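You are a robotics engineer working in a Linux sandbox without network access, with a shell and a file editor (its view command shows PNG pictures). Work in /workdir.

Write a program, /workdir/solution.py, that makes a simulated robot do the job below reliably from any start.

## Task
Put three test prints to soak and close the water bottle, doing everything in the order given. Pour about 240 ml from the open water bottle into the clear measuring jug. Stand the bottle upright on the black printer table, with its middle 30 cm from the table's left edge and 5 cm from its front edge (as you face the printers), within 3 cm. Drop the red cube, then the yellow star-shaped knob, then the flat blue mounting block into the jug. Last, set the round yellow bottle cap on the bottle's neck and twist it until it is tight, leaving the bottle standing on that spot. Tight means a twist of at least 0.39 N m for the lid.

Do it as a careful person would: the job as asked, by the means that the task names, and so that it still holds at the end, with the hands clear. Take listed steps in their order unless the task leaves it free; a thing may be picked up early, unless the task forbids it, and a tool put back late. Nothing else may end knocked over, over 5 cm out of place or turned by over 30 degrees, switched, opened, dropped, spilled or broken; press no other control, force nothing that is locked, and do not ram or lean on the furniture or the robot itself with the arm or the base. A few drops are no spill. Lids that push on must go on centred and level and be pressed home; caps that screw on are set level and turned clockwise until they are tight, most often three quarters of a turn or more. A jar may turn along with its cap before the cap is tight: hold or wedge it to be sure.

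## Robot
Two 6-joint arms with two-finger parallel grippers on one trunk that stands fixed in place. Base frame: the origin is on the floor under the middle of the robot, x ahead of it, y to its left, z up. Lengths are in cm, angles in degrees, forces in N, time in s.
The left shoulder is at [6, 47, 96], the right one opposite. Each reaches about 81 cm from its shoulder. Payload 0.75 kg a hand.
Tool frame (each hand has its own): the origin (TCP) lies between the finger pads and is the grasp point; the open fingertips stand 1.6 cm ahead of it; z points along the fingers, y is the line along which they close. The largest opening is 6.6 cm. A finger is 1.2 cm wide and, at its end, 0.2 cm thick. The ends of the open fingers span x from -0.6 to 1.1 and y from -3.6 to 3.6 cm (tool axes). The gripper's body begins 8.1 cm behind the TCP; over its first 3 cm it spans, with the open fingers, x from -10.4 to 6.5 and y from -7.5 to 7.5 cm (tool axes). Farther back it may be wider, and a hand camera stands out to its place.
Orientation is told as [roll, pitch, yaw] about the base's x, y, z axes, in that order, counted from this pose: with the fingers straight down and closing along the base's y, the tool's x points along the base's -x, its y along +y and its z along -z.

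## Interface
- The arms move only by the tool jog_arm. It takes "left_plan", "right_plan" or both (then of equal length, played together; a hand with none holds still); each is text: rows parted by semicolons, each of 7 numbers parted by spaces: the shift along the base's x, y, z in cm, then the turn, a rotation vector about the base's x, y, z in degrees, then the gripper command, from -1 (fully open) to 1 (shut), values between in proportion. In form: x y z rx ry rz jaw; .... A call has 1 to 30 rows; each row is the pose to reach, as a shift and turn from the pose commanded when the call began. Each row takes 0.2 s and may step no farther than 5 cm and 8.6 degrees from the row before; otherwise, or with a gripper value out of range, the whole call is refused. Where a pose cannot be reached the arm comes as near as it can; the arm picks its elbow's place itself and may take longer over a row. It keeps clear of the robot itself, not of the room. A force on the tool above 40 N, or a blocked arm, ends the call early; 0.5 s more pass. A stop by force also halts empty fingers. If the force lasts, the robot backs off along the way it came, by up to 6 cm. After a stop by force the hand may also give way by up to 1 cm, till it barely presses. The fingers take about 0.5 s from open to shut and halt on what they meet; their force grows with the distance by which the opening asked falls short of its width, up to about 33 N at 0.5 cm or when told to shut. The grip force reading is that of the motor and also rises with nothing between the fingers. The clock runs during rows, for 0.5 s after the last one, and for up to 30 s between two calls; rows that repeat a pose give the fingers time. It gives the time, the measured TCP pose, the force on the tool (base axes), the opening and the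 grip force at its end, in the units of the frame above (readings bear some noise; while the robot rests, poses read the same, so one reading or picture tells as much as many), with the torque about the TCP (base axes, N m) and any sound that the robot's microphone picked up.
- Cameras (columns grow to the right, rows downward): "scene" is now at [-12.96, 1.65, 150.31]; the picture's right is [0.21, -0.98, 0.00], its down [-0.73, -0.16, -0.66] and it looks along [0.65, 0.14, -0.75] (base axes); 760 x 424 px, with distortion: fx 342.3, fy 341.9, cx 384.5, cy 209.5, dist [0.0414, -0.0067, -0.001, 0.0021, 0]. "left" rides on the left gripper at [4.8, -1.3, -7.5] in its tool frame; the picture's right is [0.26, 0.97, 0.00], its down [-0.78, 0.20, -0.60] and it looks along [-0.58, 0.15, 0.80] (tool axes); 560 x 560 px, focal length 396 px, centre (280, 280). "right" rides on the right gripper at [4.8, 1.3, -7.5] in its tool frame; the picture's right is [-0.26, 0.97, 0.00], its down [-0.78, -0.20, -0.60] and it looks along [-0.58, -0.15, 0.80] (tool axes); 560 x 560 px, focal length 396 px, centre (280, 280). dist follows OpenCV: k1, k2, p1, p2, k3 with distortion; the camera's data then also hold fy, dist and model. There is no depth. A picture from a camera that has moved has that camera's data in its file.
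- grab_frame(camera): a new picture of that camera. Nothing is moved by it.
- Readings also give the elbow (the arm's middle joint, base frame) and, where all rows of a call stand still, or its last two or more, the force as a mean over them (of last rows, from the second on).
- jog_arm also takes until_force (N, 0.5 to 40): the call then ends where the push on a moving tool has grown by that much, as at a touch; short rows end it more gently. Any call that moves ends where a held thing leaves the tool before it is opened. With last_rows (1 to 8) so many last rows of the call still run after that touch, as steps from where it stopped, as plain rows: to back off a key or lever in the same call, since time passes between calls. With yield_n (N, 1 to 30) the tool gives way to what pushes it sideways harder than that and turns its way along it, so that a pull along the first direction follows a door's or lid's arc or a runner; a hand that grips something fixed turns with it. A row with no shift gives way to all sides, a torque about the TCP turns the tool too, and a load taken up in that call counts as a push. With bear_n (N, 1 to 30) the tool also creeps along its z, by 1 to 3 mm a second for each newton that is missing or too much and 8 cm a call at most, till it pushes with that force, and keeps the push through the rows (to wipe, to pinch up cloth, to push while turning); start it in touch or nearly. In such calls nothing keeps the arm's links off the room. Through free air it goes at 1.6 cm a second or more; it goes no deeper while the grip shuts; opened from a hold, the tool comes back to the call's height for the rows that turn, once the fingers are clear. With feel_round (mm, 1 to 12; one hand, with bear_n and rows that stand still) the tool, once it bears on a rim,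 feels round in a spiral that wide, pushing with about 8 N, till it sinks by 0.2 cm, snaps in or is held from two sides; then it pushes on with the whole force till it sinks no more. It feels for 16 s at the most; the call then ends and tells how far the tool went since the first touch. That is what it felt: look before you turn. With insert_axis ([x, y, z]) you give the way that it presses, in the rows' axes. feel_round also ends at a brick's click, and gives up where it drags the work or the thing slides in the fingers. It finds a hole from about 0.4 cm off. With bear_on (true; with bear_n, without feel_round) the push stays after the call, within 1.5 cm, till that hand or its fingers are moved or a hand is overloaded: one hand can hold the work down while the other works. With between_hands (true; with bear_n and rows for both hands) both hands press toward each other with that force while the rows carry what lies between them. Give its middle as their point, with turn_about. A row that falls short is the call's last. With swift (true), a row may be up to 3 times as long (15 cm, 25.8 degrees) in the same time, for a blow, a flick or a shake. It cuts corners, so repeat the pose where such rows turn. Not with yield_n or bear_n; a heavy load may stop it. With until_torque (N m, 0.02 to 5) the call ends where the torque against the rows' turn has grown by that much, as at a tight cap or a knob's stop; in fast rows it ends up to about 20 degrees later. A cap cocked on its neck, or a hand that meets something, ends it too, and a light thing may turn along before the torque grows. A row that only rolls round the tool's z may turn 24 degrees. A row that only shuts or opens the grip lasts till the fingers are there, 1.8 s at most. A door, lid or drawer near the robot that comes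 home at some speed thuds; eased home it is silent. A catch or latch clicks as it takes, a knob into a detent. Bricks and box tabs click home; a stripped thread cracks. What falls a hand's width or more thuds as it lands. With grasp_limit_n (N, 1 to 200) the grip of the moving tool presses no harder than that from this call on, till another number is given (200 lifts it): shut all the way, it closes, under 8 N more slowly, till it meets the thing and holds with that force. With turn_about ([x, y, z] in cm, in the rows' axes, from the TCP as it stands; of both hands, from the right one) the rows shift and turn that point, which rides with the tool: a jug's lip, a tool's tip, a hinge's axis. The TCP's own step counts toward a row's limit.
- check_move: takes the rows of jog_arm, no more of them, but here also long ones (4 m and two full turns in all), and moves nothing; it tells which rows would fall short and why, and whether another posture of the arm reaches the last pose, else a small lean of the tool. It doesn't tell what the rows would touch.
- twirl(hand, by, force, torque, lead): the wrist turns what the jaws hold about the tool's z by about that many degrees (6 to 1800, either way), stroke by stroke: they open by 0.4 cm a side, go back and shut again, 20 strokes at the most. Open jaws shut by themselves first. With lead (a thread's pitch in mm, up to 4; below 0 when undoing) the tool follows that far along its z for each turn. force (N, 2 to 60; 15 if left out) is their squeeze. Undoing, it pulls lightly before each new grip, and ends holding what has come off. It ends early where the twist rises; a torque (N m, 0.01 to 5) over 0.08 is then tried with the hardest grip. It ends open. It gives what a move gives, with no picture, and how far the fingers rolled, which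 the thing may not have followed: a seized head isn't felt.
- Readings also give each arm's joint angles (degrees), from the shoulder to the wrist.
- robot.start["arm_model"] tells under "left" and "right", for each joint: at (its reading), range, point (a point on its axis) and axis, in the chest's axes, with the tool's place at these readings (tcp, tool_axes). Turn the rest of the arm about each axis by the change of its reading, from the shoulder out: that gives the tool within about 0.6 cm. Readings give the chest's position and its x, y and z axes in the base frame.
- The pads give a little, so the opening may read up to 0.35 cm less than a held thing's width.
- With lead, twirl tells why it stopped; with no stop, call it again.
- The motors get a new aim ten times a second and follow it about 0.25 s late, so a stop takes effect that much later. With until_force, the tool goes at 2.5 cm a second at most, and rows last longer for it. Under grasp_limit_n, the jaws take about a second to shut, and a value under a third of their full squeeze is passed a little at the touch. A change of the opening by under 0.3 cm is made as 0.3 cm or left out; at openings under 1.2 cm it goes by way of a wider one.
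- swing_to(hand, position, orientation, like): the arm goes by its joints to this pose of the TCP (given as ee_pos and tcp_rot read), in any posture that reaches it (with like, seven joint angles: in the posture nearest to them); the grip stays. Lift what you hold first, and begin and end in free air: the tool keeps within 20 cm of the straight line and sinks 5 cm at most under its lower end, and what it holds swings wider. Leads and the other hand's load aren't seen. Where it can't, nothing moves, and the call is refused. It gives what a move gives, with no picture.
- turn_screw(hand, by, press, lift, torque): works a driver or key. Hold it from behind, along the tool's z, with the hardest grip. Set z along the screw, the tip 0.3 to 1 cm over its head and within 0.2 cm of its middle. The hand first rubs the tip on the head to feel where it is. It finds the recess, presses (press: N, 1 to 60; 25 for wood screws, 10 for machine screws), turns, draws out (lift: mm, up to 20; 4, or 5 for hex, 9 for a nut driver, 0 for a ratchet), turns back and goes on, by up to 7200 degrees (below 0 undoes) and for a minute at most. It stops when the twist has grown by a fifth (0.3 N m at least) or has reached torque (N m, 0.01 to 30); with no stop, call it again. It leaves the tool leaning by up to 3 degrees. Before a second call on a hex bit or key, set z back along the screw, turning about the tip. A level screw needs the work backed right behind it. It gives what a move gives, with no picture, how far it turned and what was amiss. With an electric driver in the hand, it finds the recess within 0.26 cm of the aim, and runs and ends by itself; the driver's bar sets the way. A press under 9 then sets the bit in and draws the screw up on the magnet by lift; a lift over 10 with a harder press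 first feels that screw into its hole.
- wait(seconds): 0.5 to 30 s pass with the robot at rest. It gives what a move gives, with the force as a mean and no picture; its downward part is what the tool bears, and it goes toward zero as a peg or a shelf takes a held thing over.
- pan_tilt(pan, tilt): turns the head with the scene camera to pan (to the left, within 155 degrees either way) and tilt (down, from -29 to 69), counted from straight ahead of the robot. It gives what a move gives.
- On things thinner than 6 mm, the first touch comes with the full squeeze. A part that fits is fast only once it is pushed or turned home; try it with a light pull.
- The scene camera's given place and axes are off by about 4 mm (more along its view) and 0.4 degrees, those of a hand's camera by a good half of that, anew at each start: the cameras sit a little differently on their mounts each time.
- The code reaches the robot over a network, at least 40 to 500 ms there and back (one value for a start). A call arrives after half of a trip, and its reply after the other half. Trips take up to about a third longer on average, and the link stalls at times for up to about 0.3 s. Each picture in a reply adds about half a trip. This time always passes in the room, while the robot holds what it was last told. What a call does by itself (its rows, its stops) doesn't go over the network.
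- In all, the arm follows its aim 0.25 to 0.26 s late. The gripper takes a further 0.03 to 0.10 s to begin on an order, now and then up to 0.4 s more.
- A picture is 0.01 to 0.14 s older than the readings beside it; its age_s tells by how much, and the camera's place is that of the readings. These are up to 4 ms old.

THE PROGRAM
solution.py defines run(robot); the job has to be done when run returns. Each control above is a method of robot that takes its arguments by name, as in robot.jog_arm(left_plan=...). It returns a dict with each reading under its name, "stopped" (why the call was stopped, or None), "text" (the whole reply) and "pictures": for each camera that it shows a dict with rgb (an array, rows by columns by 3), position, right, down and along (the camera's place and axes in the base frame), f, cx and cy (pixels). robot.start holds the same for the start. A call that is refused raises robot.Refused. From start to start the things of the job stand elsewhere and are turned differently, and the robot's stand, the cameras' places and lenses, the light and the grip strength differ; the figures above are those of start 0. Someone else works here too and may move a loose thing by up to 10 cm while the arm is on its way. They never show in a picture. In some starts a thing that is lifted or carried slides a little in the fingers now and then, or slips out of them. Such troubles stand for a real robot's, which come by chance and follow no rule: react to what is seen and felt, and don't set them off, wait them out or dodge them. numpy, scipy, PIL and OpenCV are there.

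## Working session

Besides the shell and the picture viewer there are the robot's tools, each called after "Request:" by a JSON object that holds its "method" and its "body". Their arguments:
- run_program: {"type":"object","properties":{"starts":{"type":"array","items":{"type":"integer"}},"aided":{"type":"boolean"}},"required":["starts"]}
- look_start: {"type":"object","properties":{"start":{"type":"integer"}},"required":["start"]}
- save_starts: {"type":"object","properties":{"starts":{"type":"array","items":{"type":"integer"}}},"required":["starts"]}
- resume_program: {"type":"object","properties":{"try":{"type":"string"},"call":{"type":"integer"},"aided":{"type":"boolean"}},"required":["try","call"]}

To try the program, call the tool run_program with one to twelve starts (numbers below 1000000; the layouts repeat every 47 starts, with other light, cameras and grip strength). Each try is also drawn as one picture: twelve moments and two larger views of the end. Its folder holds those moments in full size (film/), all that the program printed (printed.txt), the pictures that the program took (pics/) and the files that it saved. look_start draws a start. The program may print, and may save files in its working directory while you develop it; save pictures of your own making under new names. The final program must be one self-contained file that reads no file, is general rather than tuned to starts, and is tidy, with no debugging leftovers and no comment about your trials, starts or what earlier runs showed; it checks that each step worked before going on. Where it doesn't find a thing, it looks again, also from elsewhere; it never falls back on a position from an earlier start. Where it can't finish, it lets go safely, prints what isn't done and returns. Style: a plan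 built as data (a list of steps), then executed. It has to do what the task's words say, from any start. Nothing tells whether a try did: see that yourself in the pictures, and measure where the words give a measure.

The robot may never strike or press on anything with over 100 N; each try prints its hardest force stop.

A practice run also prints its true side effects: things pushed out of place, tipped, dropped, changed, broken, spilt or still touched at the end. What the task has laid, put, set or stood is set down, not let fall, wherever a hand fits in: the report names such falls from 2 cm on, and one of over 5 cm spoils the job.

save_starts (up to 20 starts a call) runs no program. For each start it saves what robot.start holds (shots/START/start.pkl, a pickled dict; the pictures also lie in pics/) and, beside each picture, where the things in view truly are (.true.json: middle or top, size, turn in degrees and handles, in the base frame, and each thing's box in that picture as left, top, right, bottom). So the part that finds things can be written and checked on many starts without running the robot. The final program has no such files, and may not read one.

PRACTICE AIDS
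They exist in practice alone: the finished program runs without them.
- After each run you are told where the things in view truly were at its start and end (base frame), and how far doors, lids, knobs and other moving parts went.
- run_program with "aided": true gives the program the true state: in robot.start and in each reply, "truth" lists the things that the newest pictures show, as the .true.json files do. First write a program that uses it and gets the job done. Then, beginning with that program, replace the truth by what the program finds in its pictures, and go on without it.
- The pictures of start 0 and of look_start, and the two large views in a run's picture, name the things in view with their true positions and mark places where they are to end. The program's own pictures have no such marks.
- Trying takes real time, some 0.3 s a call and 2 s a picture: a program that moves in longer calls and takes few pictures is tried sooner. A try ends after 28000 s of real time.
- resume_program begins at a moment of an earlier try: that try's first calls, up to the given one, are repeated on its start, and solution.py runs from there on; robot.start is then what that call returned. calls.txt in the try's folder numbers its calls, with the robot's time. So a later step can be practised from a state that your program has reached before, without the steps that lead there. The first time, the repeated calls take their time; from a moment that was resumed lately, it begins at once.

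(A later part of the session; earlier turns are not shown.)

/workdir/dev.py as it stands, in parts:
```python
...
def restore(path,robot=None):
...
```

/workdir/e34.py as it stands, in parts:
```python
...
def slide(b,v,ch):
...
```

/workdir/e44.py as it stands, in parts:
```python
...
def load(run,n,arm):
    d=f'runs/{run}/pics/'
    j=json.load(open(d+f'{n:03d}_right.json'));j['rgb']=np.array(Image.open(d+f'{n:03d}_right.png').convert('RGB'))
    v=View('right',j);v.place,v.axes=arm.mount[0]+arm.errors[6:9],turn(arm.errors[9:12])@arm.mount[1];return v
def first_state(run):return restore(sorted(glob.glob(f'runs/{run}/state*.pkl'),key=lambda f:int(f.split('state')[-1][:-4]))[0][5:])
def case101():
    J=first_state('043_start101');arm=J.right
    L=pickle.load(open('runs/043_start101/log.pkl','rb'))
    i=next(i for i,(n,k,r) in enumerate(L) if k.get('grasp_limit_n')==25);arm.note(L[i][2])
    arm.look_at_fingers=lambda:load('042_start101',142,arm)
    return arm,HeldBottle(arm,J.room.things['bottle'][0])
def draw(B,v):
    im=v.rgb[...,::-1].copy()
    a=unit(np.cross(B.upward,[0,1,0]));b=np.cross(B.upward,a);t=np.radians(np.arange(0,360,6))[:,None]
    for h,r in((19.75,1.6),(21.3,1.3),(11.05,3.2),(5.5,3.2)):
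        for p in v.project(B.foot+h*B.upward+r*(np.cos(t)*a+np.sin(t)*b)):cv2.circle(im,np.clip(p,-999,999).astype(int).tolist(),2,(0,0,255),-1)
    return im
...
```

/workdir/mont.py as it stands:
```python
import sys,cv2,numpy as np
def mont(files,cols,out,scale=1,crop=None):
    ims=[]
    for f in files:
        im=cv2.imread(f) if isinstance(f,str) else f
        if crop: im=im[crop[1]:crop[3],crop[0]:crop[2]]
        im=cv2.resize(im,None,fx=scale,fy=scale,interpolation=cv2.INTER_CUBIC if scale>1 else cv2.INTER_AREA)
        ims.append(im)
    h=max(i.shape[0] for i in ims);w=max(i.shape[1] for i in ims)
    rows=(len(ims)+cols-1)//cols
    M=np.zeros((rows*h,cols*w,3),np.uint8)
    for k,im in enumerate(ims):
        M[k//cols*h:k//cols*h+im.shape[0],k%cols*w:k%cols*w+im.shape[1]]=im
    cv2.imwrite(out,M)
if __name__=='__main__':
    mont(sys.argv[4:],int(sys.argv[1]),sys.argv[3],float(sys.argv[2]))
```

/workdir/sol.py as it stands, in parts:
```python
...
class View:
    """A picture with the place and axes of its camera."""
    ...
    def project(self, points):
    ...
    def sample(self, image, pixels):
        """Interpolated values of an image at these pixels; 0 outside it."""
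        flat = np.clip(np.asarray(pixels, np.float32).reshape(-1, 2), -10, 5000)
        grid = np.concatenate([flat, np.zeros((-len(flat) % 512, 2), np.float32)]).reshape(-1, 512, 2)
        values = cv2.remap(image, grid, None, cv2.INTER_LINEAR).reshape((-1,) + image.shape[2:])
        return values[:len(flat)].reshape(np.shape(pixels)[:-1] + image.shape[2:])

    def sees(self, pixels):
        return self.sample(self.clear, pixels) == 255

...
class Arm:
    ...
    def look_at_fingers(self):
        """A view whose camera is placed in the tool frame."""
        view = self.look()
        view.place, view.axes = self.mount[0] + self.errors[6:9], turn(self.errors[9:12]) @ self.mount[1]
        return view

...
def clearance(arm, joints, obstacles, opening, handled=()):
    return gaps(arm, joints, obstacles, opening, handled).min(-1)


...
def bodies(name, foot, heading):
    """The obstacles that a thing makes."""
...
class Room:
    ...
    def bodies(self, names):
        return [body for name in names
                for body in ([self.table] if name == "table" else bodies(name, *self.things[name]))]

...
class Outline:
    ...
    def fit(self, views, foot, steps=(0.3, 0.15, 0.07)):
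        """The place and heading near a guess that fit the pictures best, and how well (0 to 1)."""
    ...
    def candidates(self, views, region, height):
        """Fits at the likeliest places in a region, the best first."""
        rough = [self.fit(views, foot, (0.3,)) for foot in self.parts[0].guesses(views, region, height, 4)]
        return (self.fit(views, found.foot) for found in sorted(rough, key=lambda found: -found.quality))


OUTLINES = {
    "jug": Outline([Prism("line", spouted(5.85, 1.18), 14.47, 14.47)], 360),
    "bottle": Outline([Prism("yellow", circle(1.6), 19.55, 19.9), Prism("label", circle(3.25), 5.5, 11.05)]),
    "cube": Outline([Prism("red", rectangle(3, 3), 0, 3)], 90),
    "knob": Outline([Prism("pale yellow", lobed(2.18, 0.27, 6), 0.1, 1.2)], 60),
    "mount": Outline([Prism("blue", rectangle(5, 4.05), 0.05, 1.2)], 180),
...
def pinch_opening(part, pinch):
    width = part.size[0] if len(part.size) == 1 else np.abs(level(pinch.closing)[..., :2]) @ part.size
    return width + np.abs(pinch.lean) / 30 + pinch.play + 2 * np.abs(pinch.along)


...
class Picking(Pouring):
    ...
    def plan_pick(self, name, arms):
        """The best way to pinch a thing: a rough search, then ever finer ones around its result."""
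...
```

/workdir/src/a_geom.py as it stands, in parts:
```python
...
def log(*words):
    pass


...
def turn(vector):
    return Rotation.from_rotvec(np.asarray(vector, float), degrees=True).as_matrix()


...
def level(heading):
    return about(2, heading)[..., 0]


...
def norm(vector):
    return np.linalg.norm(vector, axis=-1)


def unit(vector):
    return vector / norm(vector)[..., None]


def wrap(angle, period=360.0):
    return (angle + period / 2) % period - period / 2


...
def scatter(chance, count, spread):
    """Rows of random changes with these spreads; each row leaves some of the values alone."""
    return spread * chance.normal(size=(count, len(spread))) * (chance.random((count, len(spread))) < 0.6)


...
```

View /workdir/m.png

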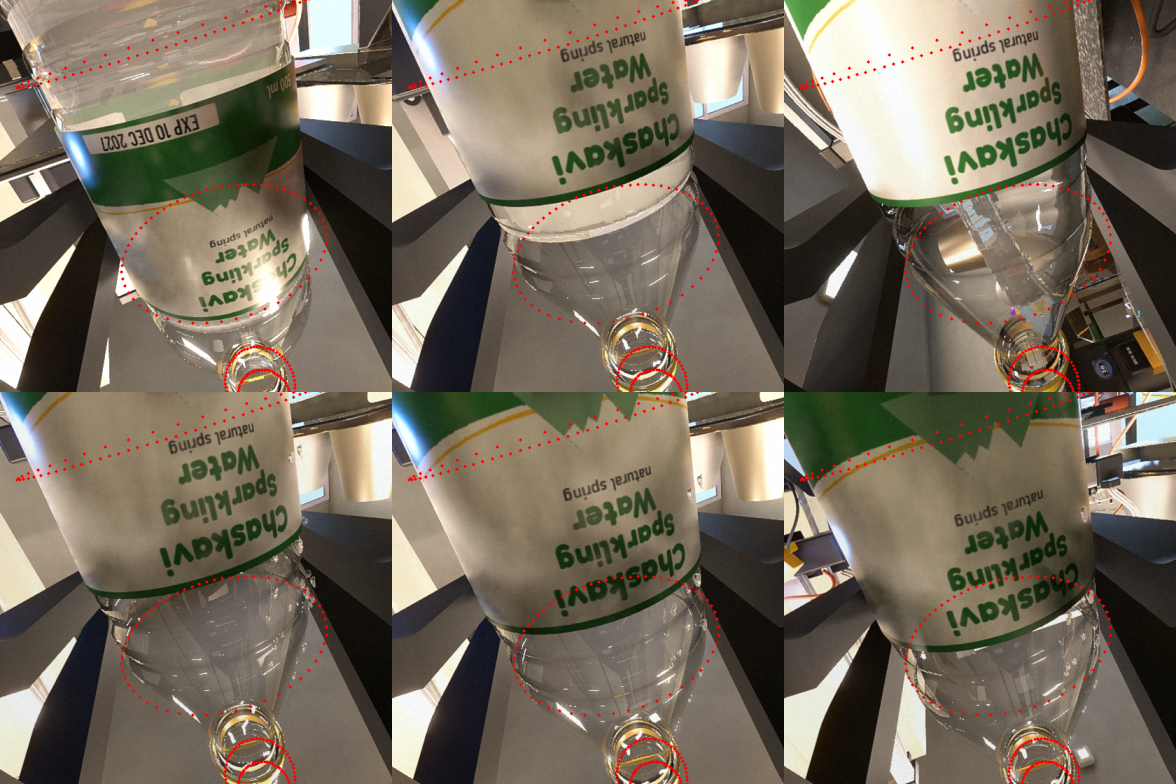

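```bash
cd /workdir; for d in runs/039_* runs/040_* runs/041_* runs/043_*; do echo -n "${d#runs/} "; grep " slid \| tilt \| stood\| pour " $d/o.txt | awk '{if($2=="slid")printf "%s ",$NF; else printf "%s ",substr($2,1,1)}'; echo; done; grep -h " slid " runs/039_*/o.txt runs/04[013]_*/o.txt | sed 's/[][]//g' | awk '{if($3>.4||$3<-.4||$7>4||$7<-4)print}' | head -20
```

```text
039_start17 263 p 112 116 t 123 t 117 t 111 t 100 t 111 t d 111 119 122 s 
039_start33 188 p 99 98 t 94 t 88 t 92 t 89 t 87 t d 109 84 88 s 
039_start37 61 p 42 43 t 33 t t 27 t d 51 42 31 s 
039_start41 216 p 116 124 t 124 t 120 t 115 t 109 t d 123 100 102 s 
040_start47 0.86 p 0.75 0.76 t 0.76 t 0.78 t 0.78 t 0.78 t d 0.82 0.82 0.84 s 
040_start56 0.79 p 0.57 0.56 t 0.58 t 0.61 t 0.59 t 0.59 t d 0.36 0.38 0.40 s 
040_start57 0.85 p 0.73 0.75 t 0.75 t 0.77 t 0.75 t 0.74 t d 0.71 0.73 0.74 s 
040_start58 0.90 p 0.83 0.77 t 0.79 t 0.80 t 0.81 t 0.82 t 0.81 t d 0.79 0.79 0.78 0.81 0.82 s 
040_start67 0.86 p 0.66 0.73 t 0.72 t 0.72 t 0.72 t 0.72 t d 0.79 0.80 0.79 s 
040_start71 0.83 p 0.39 0.43 t 0.45 t 0.42 t 0.43 t 0.44 t d 0.25 0.26 0.23 s 
040_start81 0.82 p 0.63 0.70 t 0.73 t 0.76 t 0.76 t d 0.32 0.30 0.31 s 
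040_start92 0.84 p 0.75 0.79 t 0.80 t 0.79 t 0.79 t 0.77 t 0.78 t 0.76 t d 0.75 0.79 0.81 s 
041_start12 0.63 p 0.58 0.55 t 0.61 t 0.58 t 0.62 t 0.63 t 0.61 t d 0.62 0.65 0.52 s 
041_start20 0.85 p 0.69 0.69 t 0.69 t 0.66 t 0.66 t d 0.84 0.82 0.82 s 
041_start3 0.86 p 0.73 0.75 t 0.80 t 0.81 t 0.81 t 0.81 t d 0.72 0.76 0.77 s 
041_start34 0.63 p 0.62 0.54 t 0.56 t 0.59 t 0.62 t 0.64 t 0.64 t d 0.56 0.60 0.58 s 
043_start101 0.82 p 0.66 0.65 t 0.63 t 0.67 t 0.65 t 0.66 t d 0.57 0.58 0.55 s 
043_start102 0.84 p 0.77 0.80 t 0.77 t 0.74 t 0.73 t 0.73 t d 0.74 0.78 0.82 s 
043_start108 0.76 p 0.45 0.50 t 0.49 t 0.53 t 0.58 t d 0.52 0.52 0.52 0.65 0.61 s 
106 slid 0.53 -0.3 -0.48 5.79 1.58 3.34 12 42
101 slid 0.03 0.01 -0.75 0.86
110 slid 0.03 0.01 -0.75 0.75
119 slid 0.03 0.01 -0.75 0.76
123 slid 0.03 0.01 -0.75 0.76
127 slid 0.03 0.01 -0.75 0.78
131 slid 0.03 0.01 -0.75 0.78
135 slid 0.03 0.01 -0.75 0.78
143 slid 0.04 -0. -0.5  0.82
148 slid 0.04 -0. -0.5  0.82
151 slid 0.03 0.01 -0.75 0.84
103 slid 0.04 -0. -0.75 0.79
112 slid 0.36 -0.15 -2.5  0.57
121 slid 0.37 -0.15 -2.5  0.56
125 slid 0.36 -0.14 -2.75 0.58
129 slid 0.37 -0.15 -2.5  0.61
133 slid 0.37 -0.15 -2.5  0.59
137 slid 0.37 -0.15 -2.5  0.59
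145 slid 0.45 -0.29 -3.25 0.36
150 slid 0.44 -0.28 -3.25 0.38
```

```bash
cd /workdir; cp -r src src_042; cat > t28.py <<'E'
from e44 import *
import sys
class HB(Held):
    SLIDE = np.array([1.0, 0.02, 0.3, 2.5, 4, 1.5])
    def __init__(self, arm, foot):
        super().__init__("bottle", arm, foot)
        self.origin, self.first, self.slide = foot, (self.foot, self.upward), np.zeros(6)
        self.picture = arm.look_at_fingers()
        facing = unit(np.cross(self.upward, np.cross(self.picture.place - self.foot, self.upward)))
        ring = 3.2 * turn(np.arange(-46, 47, 2)[:, None] * self.upward) @ facing
        self.label = self.foot + np.arange(6, 11.5, 0.1)[:, None, None] * self.upward + ring
    def unrolled(self, view, slides, step):
        points = self.label[::step, ::step] @ turn(slides[:, 3:]).mT[:, None] + slides[:, None, None, :3]
        pixels = view.project(points)
        shade = view.sample(np.log(cv2.GaussianBlur(view.rgb[..., 0].astype(np.float32), (0, 0), BL * step) + 10), pixels)
        shown = view.sees(pixels).astype(np.float32)
        around = ndimage.gaussian_filter(shade * shown, (0, SG, SG)) / (ndimage.gaussian_filter(shown, (0, SG, SG)) + 1e-6)
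        return (shown * np.tanh((shade - around) / TH)).reshape(len(slides), -1), shown.reshape(len(slides), -1)
    def update(self, view):
        chance, best = np.random.default_rng(0), self.slide[None]
        for step, count, spreads in LEVELS:
            pattern = self.unrolled(self.picture, np.zeros((1, 6)), step)[0][0]
            for spread in spreads:
                trials = np.vstack([self.slide, best, chance.choice(best, count) + scatter(chance, count, spread * self.SLIDE)])
                seen, shown = self.unrolled(view, trials, step)
                likeness = unit(seen + 1e-6) @ pattern / np.sqrt(np.maximum(shown @ pattern ** 2, 0.4 * pattern @ pattern))
                order = np.argsort(0.01 * norm((trials - self.slide) / self.SLIDE) - likeness)
                best = trials[order[:15]]
        self.q=likeness[order[0]];self.b=best[0]
        if self.q > 0.4:
            self.slide, turned = best[0], turn(best[0, 3:])
            self.foot, self.upward = turned @ self.first[0] + self.slide[:3], turned @ self.first[1]
BL,SG,TH=1.3,1.5,.15
LEVELS=((4,1500,(2.5,2,1,.7)),(2,400,(.4,.3,.2,.15)),(1,150,(.1,.07,.05,.03)))
if __name__=='__main__':
    from mont import mont
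    import e44;e44.HeldBottle=HB
    arm,B=case101();ims=[]
    for n in(146,155,164,169,174,178,183,195,205,247,258,300,304):
        v=load('042_start101',n,arm);t=time.time();B.update(v);print(n,B.b,round(float(B.q),2),round(time.time()-t,1),B.foot+21.3*B.upward)
        if n in(146,164,183,195,205,304):ims.append(draw(B,v))
    mont(ims,6,'m.png',.4)
E
OMP_NUM_THREADS=1 python3 t28.py
```

```text
146 [ 0.01  0.    0.18 -0.13  1.31 -0.44] 0.2 0.3 [-11.66   0.12  -2.24]
155 [-2.98 -0.01 -1.27  2.7  -3.37  0.16] 0.12 0.3 [-11.66   0.12  -2.24]
164 [-3.37  0.03 -2.48 -4.17 -4.24  4.54] 0.25 0.3 [-11.66   0.12  -2.24]
169 [ 3.57 -0.01 -0.43 -0.16  9.05  4.2 ] 0.22 0.3 [-11.66   0.12  -2.24]
174 [ 3.74 -0.02 -0.66  1.54 10.95  1.6 ] 0.17 0.3 [-11.66   0.12  -2.24]
178 [ 4.14 -0.02 -0.91  1.22 15.07  2.3 ] 0.19 0.3 [-11.66   0.12  -2.24]
183 [ 4.14  0.07 -0.9  -0.14 15.33  1.89] 0.2 0.3 [-11.66   0.12  -2.24]
195 [ 0.   -0.    0.04 -0.1   0.52 -0.24] 0.13 0.3 [-11.66   0.12  -2.24]
205 [ 0.19  0.   -0.22  2.12  1.04 -0.78] 0.15 0.3 [-11.66   0.12  -2.24]
247 [-0.28  0.01 -0.5   0.27 -6.18 -0.37] 0.15 0.3 [-11.66   0.12  -2.24]
258 [ 1.67 -0.01 -0.07  0.84 -3.49  0.47] 0.48 0.3 [-9.84  0.06 -3.01]
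300 [-0.22 -0.01 -0.48 -0.8  -2.04  2.21] 0.13 0.3 [-9.84  0.06 -3.01]
304 [ 0.2  -0.02 -0.4   2.98  3.88 -0.48] 0.16 0.3 [-9.84  0.06 -3.01]
```

View /workdir/m.png

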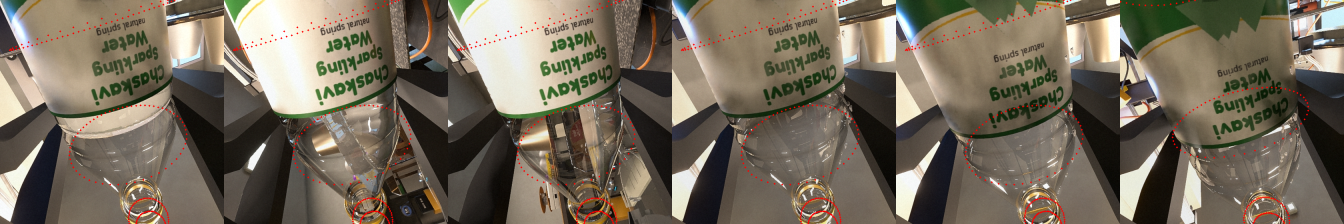

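```bash
cd /workdir; cat > t29.py <<'E'
from t28 import *
import e44;e44.HeldBottle=HB
from mont import mont
arm,B=case101();ims=[];ims2=[]
facing = unit(np.cross(B.upward, np.cross(B.picture.place - B.foot, B.upward)))
lab=B.foot+np.arange(4,14,.04)[:,None,None]*B.upward+3.2*turn(np.arange(-60,60,.7)[:,None]*B.upward)@facing
for n,s in((142,[0,0,0,0,0,0]),(146,[2.62,0,.42,0,-7,0]),(146,[3,0,0,0,0,0]),(164,[3,0,0,0,0,0]),(195,[3,0,0,0,0,0]),(205,[2.4,0,0,1,-3.4,1.6]),(258,[1.7,0,0,.8,-3.5,.5])):
    v=load('042_start101',n,arm);s=np.array(s,float)
    ims.append(v.sample(v.rgb,v.project(lab@turn(s[3:]).T+s[:3]))[::-1,::-1,::-1].copy())
mont(ims,7,'m.png',1)
E
python3 t29.py
```

```text
(no output)
```

View /workdir/m.png

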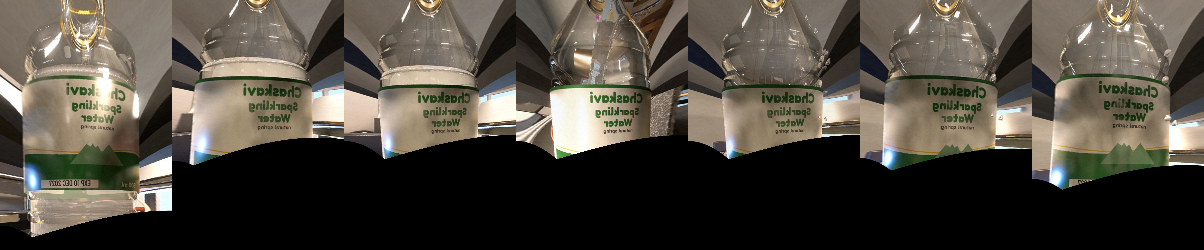

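```bash
cd /workdir; cat > t30.py <<'E'
from e44 import *
import sys
class HB(Held):
    SLIDE = np.array([0.6, 0.02, 0.3, 2.5, 4, 1.5])
    def __init__(self, arm, foot):
        super().__init__("bottle", arm, foot)
        self.origin, self.first, self.slide = foot, (self.foot, self.upward), np.zeros(6)
        self.picture = arm.look_at_fingers()
        facing = unit(np.cross(self.upward, np.cross(self.picture.place - self.foot, self.upward)))
        ring = 3.2 * turn(np.arange(-38, 39, 2)[:, None] * self.upward) @ facing
        self.label = self.foot + np.arange(6, 11.3, 0.1)[:, None, None] * self.upward + ring
    def unrolled(self, view, slides, scale):
        pixels = view.project(self.label @ turn(slides[:, 3:]).mT[:, None] + slides[:, None, None, :3])
        shade = view.sample(np.log(cv2.GaussianBlur(view.rgb[..., 0].astype(np.float32), (0, 0), 1.2) + 10), pixels)
        shown = view.sees(pixels).astype(np.float32)
        fine, coarse = (ndimage.gaussian_filter(shade * shown, (0, blur, blur)) / (ndimage.gaussian_filter(shown, (0, blur, blur)) + 1e-6) for blur in (scale, 2.5 * scale))
        return (shown * np.tanh((fine - coarse) / TH)).reshape(len(slides), -1), shown.reshape(len(slides), -1)
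    def update(self, view):
        chance = np.random.default_rng(0)
        best = self.slide + np.outer(np.arange(-3, 5, 0.1), [*-self.upward, 0, 0, 0])
        for scale, spread in LEVELS:
            pattern = self.unrolled(self.picture, np.zeros((1, 6)), scale)[0][0]
            trials = np.vstack([self.slide, best, chance.choice(best, N) + scatter(chance, N, spread * self.SLIDE)])
            seen, shown = self.unrolled(view, trials, scale)
            likeness = unit(seen + 1e-6) @ pattern / np.sqrt(np.maximum(shown @ pattern ** 2, 0.5 * pattern @ pattern))
            order = np.argsort(0.01 * norm((trials - self.slide) / self.SLIDE) - likeness)
            best = trials[order[:10]]
        self.q=likeness[order[0]];self.b=best[0]
        if self.q > 0.4:
            self.slide, turned = best[0], turn(best[0, 3:])
            self.foot, self.upward = turned @ self.first[0] + self.slide[:3], turned @ self.first[1]
TH=.1;N=300
LEVELS=[(1.5,1),(1.5,1),(1.5,.6),(1.5,.4),(1,.3),(1,.2),(.7,.15),(.7,.1),(.7,.05)]
if __name__=='__main__':
    from mont import mont
    import e44;e44.HeldBottle=HB
    arm,B=case101();ims=[]
    for n in(146,155,164,169,174,178,183,195,205,247,258,300,304):
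        v=load('042_start101',n,arm);t=time.time();B.slide=np.zeros(6);B.update(v);print(n,B.b,round(float(B.q),2),round(time.time()-t,1),B.foot+21.3*B.upward)
        if n in(146,164,183,195,205,304):ims.append(draw(B,v))
    mont(ims,6,'m.png',.4)
E
OMP_NUM_THREADS=1 python3 t30.py
```

```text
146 [ 0.06  0.    0.14  0.7   2.15 -1.02] 0.27 0.6 [-11.66   0.12  -2.24]
155 [ 2.95 -0.01  0.42  3.01 -1.67 -0.35] 0.43 0.6 [-8.64  0.31 -2.15]
164 [ 2.68 -0.01  0.3   3.34 -6.7   0.12] 0.52 0.5 [-8.64  0.25 -3.27]
169 [ 0.24 -0.01  0.23  1.33 12.62  2.09] 0.16 0.5 [-8.64  0.25 -3.27]
174 [-0.59  0.02 -0.07  1.12  1.26  0.34] 0.15 0.6 [-8.64  0.25 -3.27]
178 [ 2.72 -0.04  0.16  4.2  -7.57  3.12] 0.44 0.6 [-8.53 -0.32 -3.6 ]
183 [ 2.66  0.11  0.22  1.05 -7.51 -0.22] 0.5 0.6 [-8.6   0.34 -3.53]
195 [-0.03  0.    0.08  0.17  0.34 -0.3 ] 0.18 0.5 [-8.6   0.34 -3.53]
205 [ 2.2  -0.03  0.03  1.68 -6.21  2.5 ] 0.61 0.5 [-9.15 -0.32 -3.46]
247 [ 2.29  0.08  0.04 -0.66 -4.72  2.79] 0.62 0.6 [-9.13 -0.39 -3.15]
258 [ 1.68  0.05 -0.04  0.11 -2.86 -0.66] 0.61 0.6 [-9.85  0.31 -2.86]
300 [ 1.81 -0.02 -0.09 -0.81 -7.15  0.64] 0.47 0.6 [-9.48 -0.06 -3.77]
304 [ 2.04 -0.   -0.13 -0.02 -4.09  1.53] 0.56 0.6 [-9.43 -0.19 -3.19]
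```

View /workdir/m.png

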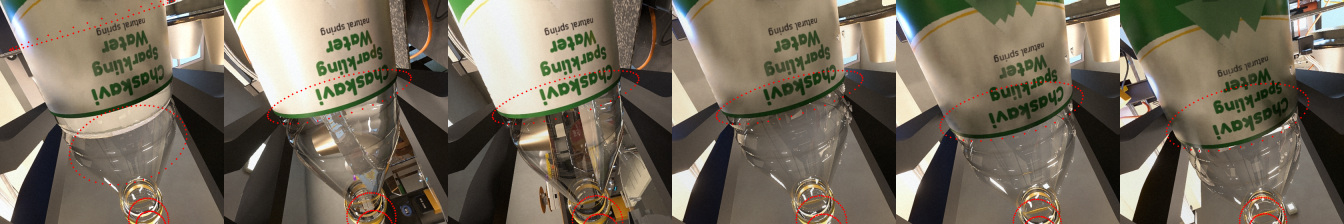

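```bash
cd /workdir; cat > e45.py <<'E'
from e44 import *
J=first_state('043_start102');foot=J.room.things['jug'][0];print(J.room.things['jug'],J.room.things['cube'])
for f in sorted(glob.glob('runs/042_start102/pics/*.json'))[19:]:
    j=json.load(open(f));j['rgb']=np.array(Image.open(f[:-4]+'png').convert('RGB'));name=f.split('_')[-1][:-5]
    if name=='scene':
        v=View('scene',j);v.place,v.axes=J.scene
        s=OUTLINES['jug'].fit([v],foot);print(os.path.basename(f)[:3],s.foot[:2]-foot[:2],round(float(s.quality),2),end=' | ')
    elif name=='right' and int(os.path.basename(f)[:3])>165:print(os.path.basename(f)[:3],np.round(j['position']),end=' ; ')
E
python3 e45.py
```

```text
(array([38.35, 14.39, 75.97]), np.float64(45.95019246442312)) (array([33.23,  2.64, 75.97]), np.float64(26.984645221093256))
110 [-0.23  0.  ] 0.3 | 122 [-0.19 -0.05] 0.3 | 126 [-0.19 -0.09] 0.3 | 133 [-0.26 -0.21] 0.22 | 166 [35.  1. 98.] ; 167 [-0.3  -0.08] 0.29 | 169 [35.  1. 98.] ; 171 [ 27. -12.  98.] ; 174 [ 27. -12.  83.] ; 184 [-0.29 -0.09] 0.29 | 186 [ 14. -39. 119.] ; 201 [0.83 0.88] 0.25 | 203 [ 14. -39. 119.] ; 210 [0.8  0.84] 0.24 | 214 [ 44. -14.  91.] ; 225 [0.91 0.87] 0.12 | 227 [ 38.  10. 105.] ; 232 [ 38.  10. 104.] ; 234 [0.77 0.86] 0.26 | 238 [ 45. -24.  88.] ; 248 [0.78 0.82] 0.22 | 250 [33.  6. 99.] ; 255 [33.  5. 97.] ; 257 [0.7  0.83] 0.33 | 258 [0.7  0.81] 0.33 | 260 [ 14. -39. 119.] ; 265 [0.7  0.81] 0.32 | 267 [ 14. -39. 119.] ; 274 [ 44. -25.  90.] ; 280 [ 44. -25.  85.] ; 287 [ 34. -17. 110.] ; 288 [ 34. -17. 110.] ; 302 [ 40. -10. 108.] ; 321 [0.7  0.81] 0.34 | 322 [0.7  0.81] 0.33 | 324 [ 15. -39. 119.] ; 
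```

```bash
cd /workdir; for f in runs/042_start102/pics/{18[4-9],19?,20?}_*.json; do python3 -c "
import json,sys;j=json.load(open('$f'));print('$f'[-14:-5],[round(x,1) for x in j['position']],[round(x,2) for x in j['along']])" 2>/dev/null; done; ls runs/042_start102/film; awk '$2>270 && $2<345' runs/042_start102/calls.txt | tr '\n' ';'; python3 - <<'E'
from dev import *
import e44
J=restore('043_start102/state157.pkl') if os.path.exists('runs/043_start102/state157.pkl') else None
print(sorted(os.listdir('runs/043_start102')))
print(J.room.things)
p=J.plan_pick('cube',J.arms.values());print(p.arm.name,p.cost,p.pinch,p.part)
for a in J.arms.values():
    p=J.plan_pick('cube',[a]);print(p.arm.name,p.cost,np.array(p.pinch),clearance(a,p.joints,J.room.bodies(['jug']),pinch_opening(p.part,p.pinch)))
E
```

```text
184_scene [-12.9, 0.0, 150.1] [0.64, 0.0, -0.77]
/185_left [13.5, 37.5, 119.2] [0.69, -0.29, -0.66]
186_right [14.5, -38.7, 118.7] [0.69, 0.24, -0.68]
/190_left [33.1, 4.9, 90.1] [-0.28, -0.32, -0.91]
201_scene [-12.9, 0.0, 150.1] [0.64, 0.0, -0.77]
/202_left [38.4, 17.6, 104.4] [-0.03, -0.5, -0.87]
203_right [14.4, -38.9, 118.9] [0.69, 0.25, -0.68]
/208_left [38.3, 17.2, 103.6] [-0.05, -0.48, -0.88]
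00_0s.png
01_30s.png
02_64s.png
03_89s.png
04_143s.png
05_189s.png
06_255s.png
07_332s.png
08_416s.png
09_449s.png
10_526s.png
11_527s.png
143 270.5 s jog_arm;144 271.7 s wait;145 271.9 s grab_frame;146 274.9 s jog_arm;147 276.1 s wait;148 277.7 s jog_arm;149 280.6 s jog_arm;150 283.5 s jog_arm;151 285.8 s jog_arm;152 287.2 s swing_to;153 290.3 s jog_arm;154 290.4 s grab_frame;155 290.7 s grab_frame;156 291.0 s grab_frame;157 293.3 s jog_arm;158 298.8 s jog_arm;159 299.9 s wait;160 300.1 s grab_frame;161 302.1 s jog_arm;162 303.2 s wait;163 305.2 s jog_arm;164 306.4 s wait;165 307.6 s jog_arm;166 309.3 s jog_arm;167 311.0 s jog_arm;168 313.4 s jog_arm;169 318.1 s jog_arm;170 318.3 s grab_frame;171 318.7 s grab_frame;172 318.9 s grab_frame;173 321.9 s jog_arm;174 323.6 s jog_arm;175 324.8 s wait;176 327.4 s jog_arm;177 327.6 s grab_frame;178 331.6 s jog_arm;179 331.7 s grab_frame;180 339.2 s jog_arm;181 344.3 s jog_arm;['V.pkl', 'calls.txt', 'film', 'film.png', 'log.pkl', 'o.txt', 'pics', 'printed.txt', 'solution.py', 'state135.pkl', 'state157.pkl', 'state245.pkl', 'state267.pkl', 'state289.pkl', 'state351.pkl', 'state355.pkl', 'state57.pkl', 'state77.pkl']
{'jug': (array([38.35, 14.39, 75.97]), np.float64(45.95019246442312)), 'cube': (array([33.23,  2.64, 75.97]), np.float64(26.984645221093256)), 'knob': (array([ 42.88, -10.12,  75.97]), np.float64(2.822768831962869)), 'mount': (array([ 43.83, -16.45,  75.97]), np.float64(99.0)), 'cap': (array([ 48.56, -24.65,  75.97]), np.float64(0.0)), 'bottle': (array([ 34.92, -11.19,  75.97]), 0.0)}
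left 1.74813853702697 Pinch(closing=np.float64(270.0), dip=np.float64(107.86885638091141), lean=np.float64(0.0), play=np.float64(1.8), across=np.float64(0.0), along=np.float64(0.0)) Part(size=(3, 3), height=2.0, floor=0.2, slack=0.7, lean=20, cost=0)
left 1.74813853702697 [270.   107.87   0.     1.8    0.     0.  ] [2.66 1.51 1.51 1.51]
right 2.0731344202594775 [90.   63.92  0.    1.8   0.    0.  ] [4.42 2.17 1.52 1.52]
```

```bash
cd /workdir; cat > e46.py <<'E'
from dev import *
import glob,json
def tours():
    for d in sorted(glob.glob('runs/0*')):
        if not os.path.exists(d+'/V.pkl') or d[5:8]<'025':continue
        V=pickle.load(open(d+'/V.pkl','rb'))
        if len(V)<17 or V[0].n>6 or 'measuring jug' not in V[16].true:continue
        yield d[5:],V[1:17],V[16].true['measuring jug']
if __name__=='__main__':
  for run,tour,t in tours():
    foot=np.array([*t['centre'][:2],76.0])-1.45*level(t['yaw'])
    try:
        for v in tour:v.maps={}
        f=next(OUTLINES['jug'].candidates(tour,(foot[:2]-6,foot[:2]+6),76.0))
    except Exception as e:print(run,e);continue
    print(run,t['yaw'],round(wrap(f.heading-t['yaw'])),round(float(f.quality),2),end=' | ')
E
OMP_NUM_THREADS=1 python3 e46.py
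```

```text
026_start6 -14.0 -69 0.09 | 038_start17 12.0 136 0.11 | 038_start41 -95.0 2 0.05 | 039_start17 12.0 133 0.12 | 039_start33 -108.0 3 0.08 | 039_start37 93.0 137 0.07 | 039_start41 -95.0 5 0.04 | 040_start47 34.0 -64 0.06 | 040_start56 48.0 -48 0.06 | 040_start57 -31.0 23 0.07 | 040_start58 165.0 -1 0.1 | 040_start67 15.0 -152 0.06 | 040_start71 13.0 2 0.1 | 040_start81 43.0 -97 0.07 | 040_start92 21.0 22 0.05 | 041_start12 146.0 -86 0.08 | 041_start20 15.0 -7 0.1 | 041_start3 19.0 -2 0.09 | 041_start34 43.0 -133 0.06 | 043_start101 15.0 146 0.05 | 043_start102 -138.0 54 0.08 | 043_start108 138.0 29 0.07 | 
```

```bash
cd /workdir; ls; wc -l src/*; cat build.sh; cat finalize.py
```

```text
__pycache__
an.py
ba.py
build.sh
camerr.py
data.py
dev.py
e1.py
e10.py
e11.py
e12.py
e13.py
e14.py
e15.py
e16.py
e17.py
e18.py
e19.py
e2.py
e20.py
e21.py
e22.py
e23.py
e24.py
e25.py
e26.py
e27.py
e28.py
e29.py
e3.py
e30.py
e31.py
e32.py
e33.py
e34.py
e35.py
e36.py
e37.py
e38.py
e39.py
e4.py
e40.py
e41.py
e42.py
e43.py
e44.py
e45.py
e46.py
e5.py
e6.py
e7.py
e8.py
e9.py
ed.py
final.py
final_042.py
finalize.py
fit.py
lay.py
lib.py
m.png
m.txt
m1.py
m2.py
m2.txt
mock.py
mont.py
pics
recal.py
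runs
shots
show.sh
sol.py
solution.py
src
src_038
src_040
src_041
src_042
start0
sv.py
t1.py
t10.py
t11.py
t12.py
t13.py
t14.py
t15.py
t16.py
t17.py
t18.py
t19.py
t2.py
t20.py
t21.py
t22.py
t23.py
t24.py
t27.py
t28.py
t29.py
t3.py
t30.py
t4.py
t5.py
t6.py
t7.py
t8.py
t9.py
tab.py
truecams.pkl
v
  150 src/a_geom.py
  201 src/b_view.py
  256 src/c_arm.py
  155 src/d_room.py
  186 src/e_find.py
   95 src/f_gauge.py
  183 src/g_job.py
  183 src/h_pour.py
  178 src/i_pick.py
  164 src/j_cap.py
   77 src/k_run.py
 1828 total
cd /workdir; python3 - <<'P'
import glob
open('sol.py','w').write('\n\n'.join(open(f).read() for f in sorted(glob.glob('src/*.py'))))
P
import re,ast,sys
s=open('/workdir/sol.py').read()
s=s.replace('def log(*words):\n    pass\n\n\n','')
s=''.join(l for l in s.splitlines(True) if not re.match(r'\s*log\(',l))
assert 'log(' not in s.replace('np.log(','')
s=re.sub(r'\n{4,}','\n\n\n',s)
tree=ast.parse(s)
open('/workdir/final.py','w').write(s)
# unused names
import collections
words=collections.Counter(re.findall(r'[A-Za-z_]\w*',s))
print('once:',[w for w,c in words.items() if c==1 and re.search(r'(def |class |import .*|^|self\.)'+w+r'\b( =|\(|$|,)',s,re.M)])
for f in ast.walk(tree):
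    if isinstance(f,ast.FunctionDef):
        st={n.id for n in ast.walk(f) if isinstance(n,ast.Name) and isinstance(n.ctx,ast.Store)}|{a.arg for a in f.args.args}
        ld={n.id for n in ast.walk(f) if isinstance(n,ast.Name) and isinstance(n.ctx,ast.Load)}
        if st-ld-{'_','self'}:print('unused in',f.name,st-ld-{'_','self'})
print(len(s.splitlines()),'lines; longest',max(map(len,s.splitlines())),sum(len(l)>120 for l in s.splitlines()),'over 120')
```

```bash
cd /workdir; cat src/e_find.py
```

```text
# ---------------------------------------------------------------- finding things

def ramp(values, zero, one):
    return np.clip((values - zero) / (one - zero), 0, 1)


def evidence(view, kind):
    """How much each pixel looks like this kind of surface, from 0 to 1."""
    if kind not in view.maps:
        red, green, blue = np.moveaxis(np.log(cv2.GaussianBlur(view.rgb.astype(np.float32), (0, 0), 0.7) + 6), -1, 0)
        if kind == "red":
            found = ramp(red - green, 0.25, 0.55) * ramp(green - blue, 0.5, 0.3)
        elif kind == "blue":
            found = ramp(blue - red, 0.0, 0.5)
        elif kind == "yellow":
            found = ramp(green - blue, 0.28, 0.65) * ramp(red - green, -0.14, -0.04) * ramp(red - green, 0.6, 0.4)
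        elif kind == "pale yellow":
            found = np.maximum(evidence(view, "yellow"), 0.9 * ramp(np.exp(np.minimum(red, green)), 150, 240))
        elif kind == "label":
            green_ink = ramp(green - np.maximum(red, blue), 0.15, 0.4) * ramp(green, 4.0, 4.5)
            found = np.maximum(ramp(green, 4.8, 5.3), green_ink)
        else:
            disc = cv2.getStructuringElement(cv2.MORPH_ELLIPSE, (9, 9))
            found = ramp(cv2.morphologyEx(green, cv2.MORPH_TOPHAT, disc), 0, 0.25)
        view.maps[kind] = found.astype(np.float32)
    return view.maps[kind]


def rectangle(length, width):
    def radius(angle):
        return 0.5 / np.maximum(np.abs(np.cos(np.radians(angle))) / length, np.abs(np.sin(np.radians(angle))) / width)
    return radius


def lobed(middle, lobe, count):
    return lambda angle: middle + lobe * np.cos(np.radians(count * angle))


def circle(radius):
    return lambda angle: np.full(np.shape(angle), radius)


def spouted(radius, spout):
    return lambda angle: radius + spout / (1 + (wrap(angle - 180) / 19) ** 2) ** 1.5


class Prism:
    """An upright part of a thing between two heights, with one kind of surface."""

    def __init__(self, kind, radius, low, high):
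        self.kind, self.radius, self.low, self.high = kind, radius, low, high

    def probes(self, view, foot, heading, step):
        """Pairs of points just inside and just outside the edge that this view would see."""
        angle = np.arange(0, 360, 7.5)
        inward = np.array([1, 0, -1])[:, None, None] * UP - level(angle + heading)
        edge = (foot + self.radius(angle)[:, None] * level(angle + heading)
                + np.linspace(self.low, self.high, 3)[:, None, None] * UP)
        if self.kind == "line":
            return np.vstack([edge[1], edge[1]]), np.vstack([edge[1] + 0.6 * inward[1], edge[1] - 0.6 * inward[1]])
        inward[..., 2] *= min(1, (self.high - self.low) / (2 * step))
        inner, outer = (edge + step * inward).reshape(-1, 3), (edge - step * inward).reshape(-1, 3)
        sight = (outer - view.place)[:, None]
        nearest = ((foot - view.place)[:2] @ sight[..., :2].mT) / norm(sight[..., :2]) ** 2
        ray = view.place - foot + sight * (nearest + np.linspace(-3, 3, 41) / norm(sight[..., :2]))[..., None]
        rise = (foot[2] + np.linspace(self.low, self.high, 9) - view.place[2]) / (sight[..., 2] + 1e-9)
        ray = np.concatenate([ray, view.place - foot + sight * rise[..., None]], 1)
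        hit = (np.abs(ray[..., 2] - (self.low + self.high) / 2) < (self.high - self.low) / 2 + 1e-6) & (
            norm(ray[..., :2]) < self.radius(heading_of(ray) - heading))
        return inner[~hit.any(1)], outer[~hit.any(1)]

    def contrast(self, view, foot, heading, step, shifts):
        """For each shift of the thing: the contrast across its edge, and how much of the edge is seen."""
        inner, outer = (view.project(points + shifts[:, None]) for points in self.probes(view, foot, heading, step))
        if not inner.size:
            return np.zeros((2, len(shifts)))
        seen, image = view.sees(inner) & view.sees(outer), evidence(view, self.kind)
        return np.array([((view.sample(image, inner) - view.sample(image, outer)) * seen).mean(1), seen.mean(1)])

    def share_seen(self, view, foot):
        rim = foot + self.high * UP + self.radius(0.0) * level(np.arange(0, 360, 30))
        return view.sees(view.project(rim)).mean()

    def guesses(self, views, region, height, count):
        """The likeliest places in a region (lowest and highest x, y), by a rough look."""
        xs, ys = (np.arange(low, high, 0.25) for low, high in zip(*region))
        cells = np.stack(np.meshgrid(xs, ys, [height], indexing="ij"), -1)[:, :, 0]
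        radii = self.radius(np.arange(360.0))
        away = norm(np.indices((65, 65)).T - 32) * 0.25
        inside, around = away < radii.min(), np.abs(away - radii.max() - 0.8) < 0.3
        if self.kind == "line":
            inside, around = np.abs(away - radii.min()) < 0.2, np.abs(np.abs(away - radii.min()) - 0.8) < 0.2
        total, seen = 0, 0.2 * len(views)
        for view in views:
            pixels = view.project(cells + UP * (self.low + self.high) / 2)
            visible = view.sees(pixels)
            total, seen = total + view.sample(evidence(view, self.kind), pixels) * visible, seen + visible
        kernel = inside / inside.sum() - around / around.sum()
        score = cv2.filter2D(total / seen, -1, kernel, borderType=cv2.BORDER_CONSTANT)
        peaks = score == ndimage.maximum_filter(score, 9)
        return cells[peaks][np.argsort(-score[peaks])[:count]]


Found = namedtuple("Found", "foot heading quality")
NOT_FOUND = Found(np.zeros(3), 0.0, 0.0)


class Outline:
    """The parts by which a thing is known, and the turn after which it looks the same (0: round)."""

    def __init__(self, parts, symmetry=0):
        self.parts, self.symmetry = parts, symmetry

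    def fit(self, views, foot, steps=(0.3, 0.15, 0.07)):
        """The place and heading near a guess that fit the pictures best, and how well (0 to 1)."""
        pairs = [(part, view) for part in self.parts for view in views if part.share_seen(view, foot)]
        headings = np.arange(0, max(self.symmetry, 1), 15.0)
        heading, quality = 0.0, 0.0
        for step in steps if pairs else ():
            shifts = step * np.stack(np.meshgrid(np.arange(-3, 4), np.arange(-3, 4), [0]), -1).reshape(-1, 3)
            total, seen = np.sum([[part.contrast(view, foot, h, step, shifts) for h in headings]
                                  for part, view in pairs], 0).swapaxes(0, 1)
            score = total / np.maximum(seen, len(self.parts) * (0.5 + 0.2 * len(views)))
            weight = np.maximum(score - score.max() + 0.03 * abs(score.max()) + 1e-9, 0)
            best = headings[score.max(1).argmax()]
            heading = best + weight.sum(1) @ wrap(headings - best, self.symmetry or 360) / weight.sum()
            foot, quality = foot + weight.sum(0) @ shifts / weight.sum(), max(quality, score.max())
            headings = heading + (np.arange(-2, 3) * 15 * step if self.symmetry else np.zeros(1))
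        return Found(foot, heading, quality)

    def candidates(self, views, region, height):
        """Fits at the likeliest places in a region, the best first."""
        rough = [self.fit(views, foot, (0.3,)) for foot in self.parts[0].guesses(views, region, height, 4)]
        return (self.fit(views, found.foot) for found in sorted(rough, key=lambda found: -found.quality))


OUTLINES = {
    "jug": Outline([Prism("line", spouted(5.85, 1.18), 14.47, 14.47)], 360),
    "bottle": Outline([Prism("yellow", circle(1.6), 19.55, 19.9), Prism("label", circle(3.25), 5.5, 11.05)]),
    "cube": Outline([Prism("red", rectangle(3, 3), 0, 3)], 90),
    "knob": Outline([Prism("pale yellow", lobed(2.18, 0.27, 6), 0.1, 1.2)], 60),
    "mount": Outline([Prism("blue", rectangle(5, 4.05), 0.05, 1.2)], 180),
    "cap": Outline([Prism("pale yellow", circle(1.61), 0, 1.15)]),
}

PRINTS = {"cube": "red", "knob": "yellow", "mount": "blue"}
LOOK_ALIKE = {"knob": "cap", "cap": "knob"}
RECOGNISED = {"bottle": 0.2, "jug": 0.2, "cube": 0.35, "knob": 0.35, "mount": 0.35, "cap": 0.35}


def floats(name, views, jug):
    """Whether most views agree that something of this print's colour is in the jug."""
    heading, radius, height = grid(np.arange(0, 360, 10), np.arange(0.5, 4.6, 0.5), np.arange(1, 7, 0.5))
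    points = jug + radius[:, None] * level(heading) + height[:, None] * UP
    shown = np.ma.stack([np.ma.array(view.sample(evidence(view, PRINTS[name]), view.project(points)),
                                     mask=~view.sees(view.project(points))) for view in views])
    log("floats", name, (shown.filled(0) > 0.6).mean(1), np.mean(np.ma.median(shown, 0).filled(0) > 0.3))
    return np.mean(np.ma.median(shown, 0).filled(0) > 0.3) > 0.02


def tableness(views, points):
    """High where points lie on the bare table top, which is light and looks alike from all sides."""
    shades = []
    for view in views:
        pixels = view.project(points)
        shades.append(np.ma.array(np.log(view.sample(view.rgb, pixels)[..., 0] + 6.0), mask=~view.sees(pixels)))
    shades = np.ma.stack(shades)
    return np.ma.median(shades, 0) - shades.std(0)


def find_corner(views, height):
    """The table's front left corner and its heading."""
    def edge(origin, inward, offsets, span):
        points = origin + offsets[:, None, None] * level(inward) + span[:, None] * level(inward + 90)
        fading = np.exp(-np.arange(20) / 5)
        profile = np.ma.median(tableness(views, points), 1)
        steps = np.convolve(profile.filled(profile.max()), np.r_[fading[::-1], -fading] / fading.sum(), "valid")
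        return steps.max(), origin + offsets[steps.argmax() + 20] * level(inward), inward

    fronts = [edge(np.array([0, -9, height]), heading, np.arange(17, 46, 0.1), np.arange(-19, 19, 0.5))
              for heading in range(-6, 7, 2)]
    front, middle, heading = max(fronts, key=lambda found: found[0] - 0.02 * abs(found[2]))
    side, corner, _ = edge(middle, heading - 90, np.arange(-46, -12, 0.1), np.arange(1, 22, 0.25))
    if min(front, side) < 0.15:
        raise Trouble("the table's edges are not seen")
    return corner, float(heading)
```

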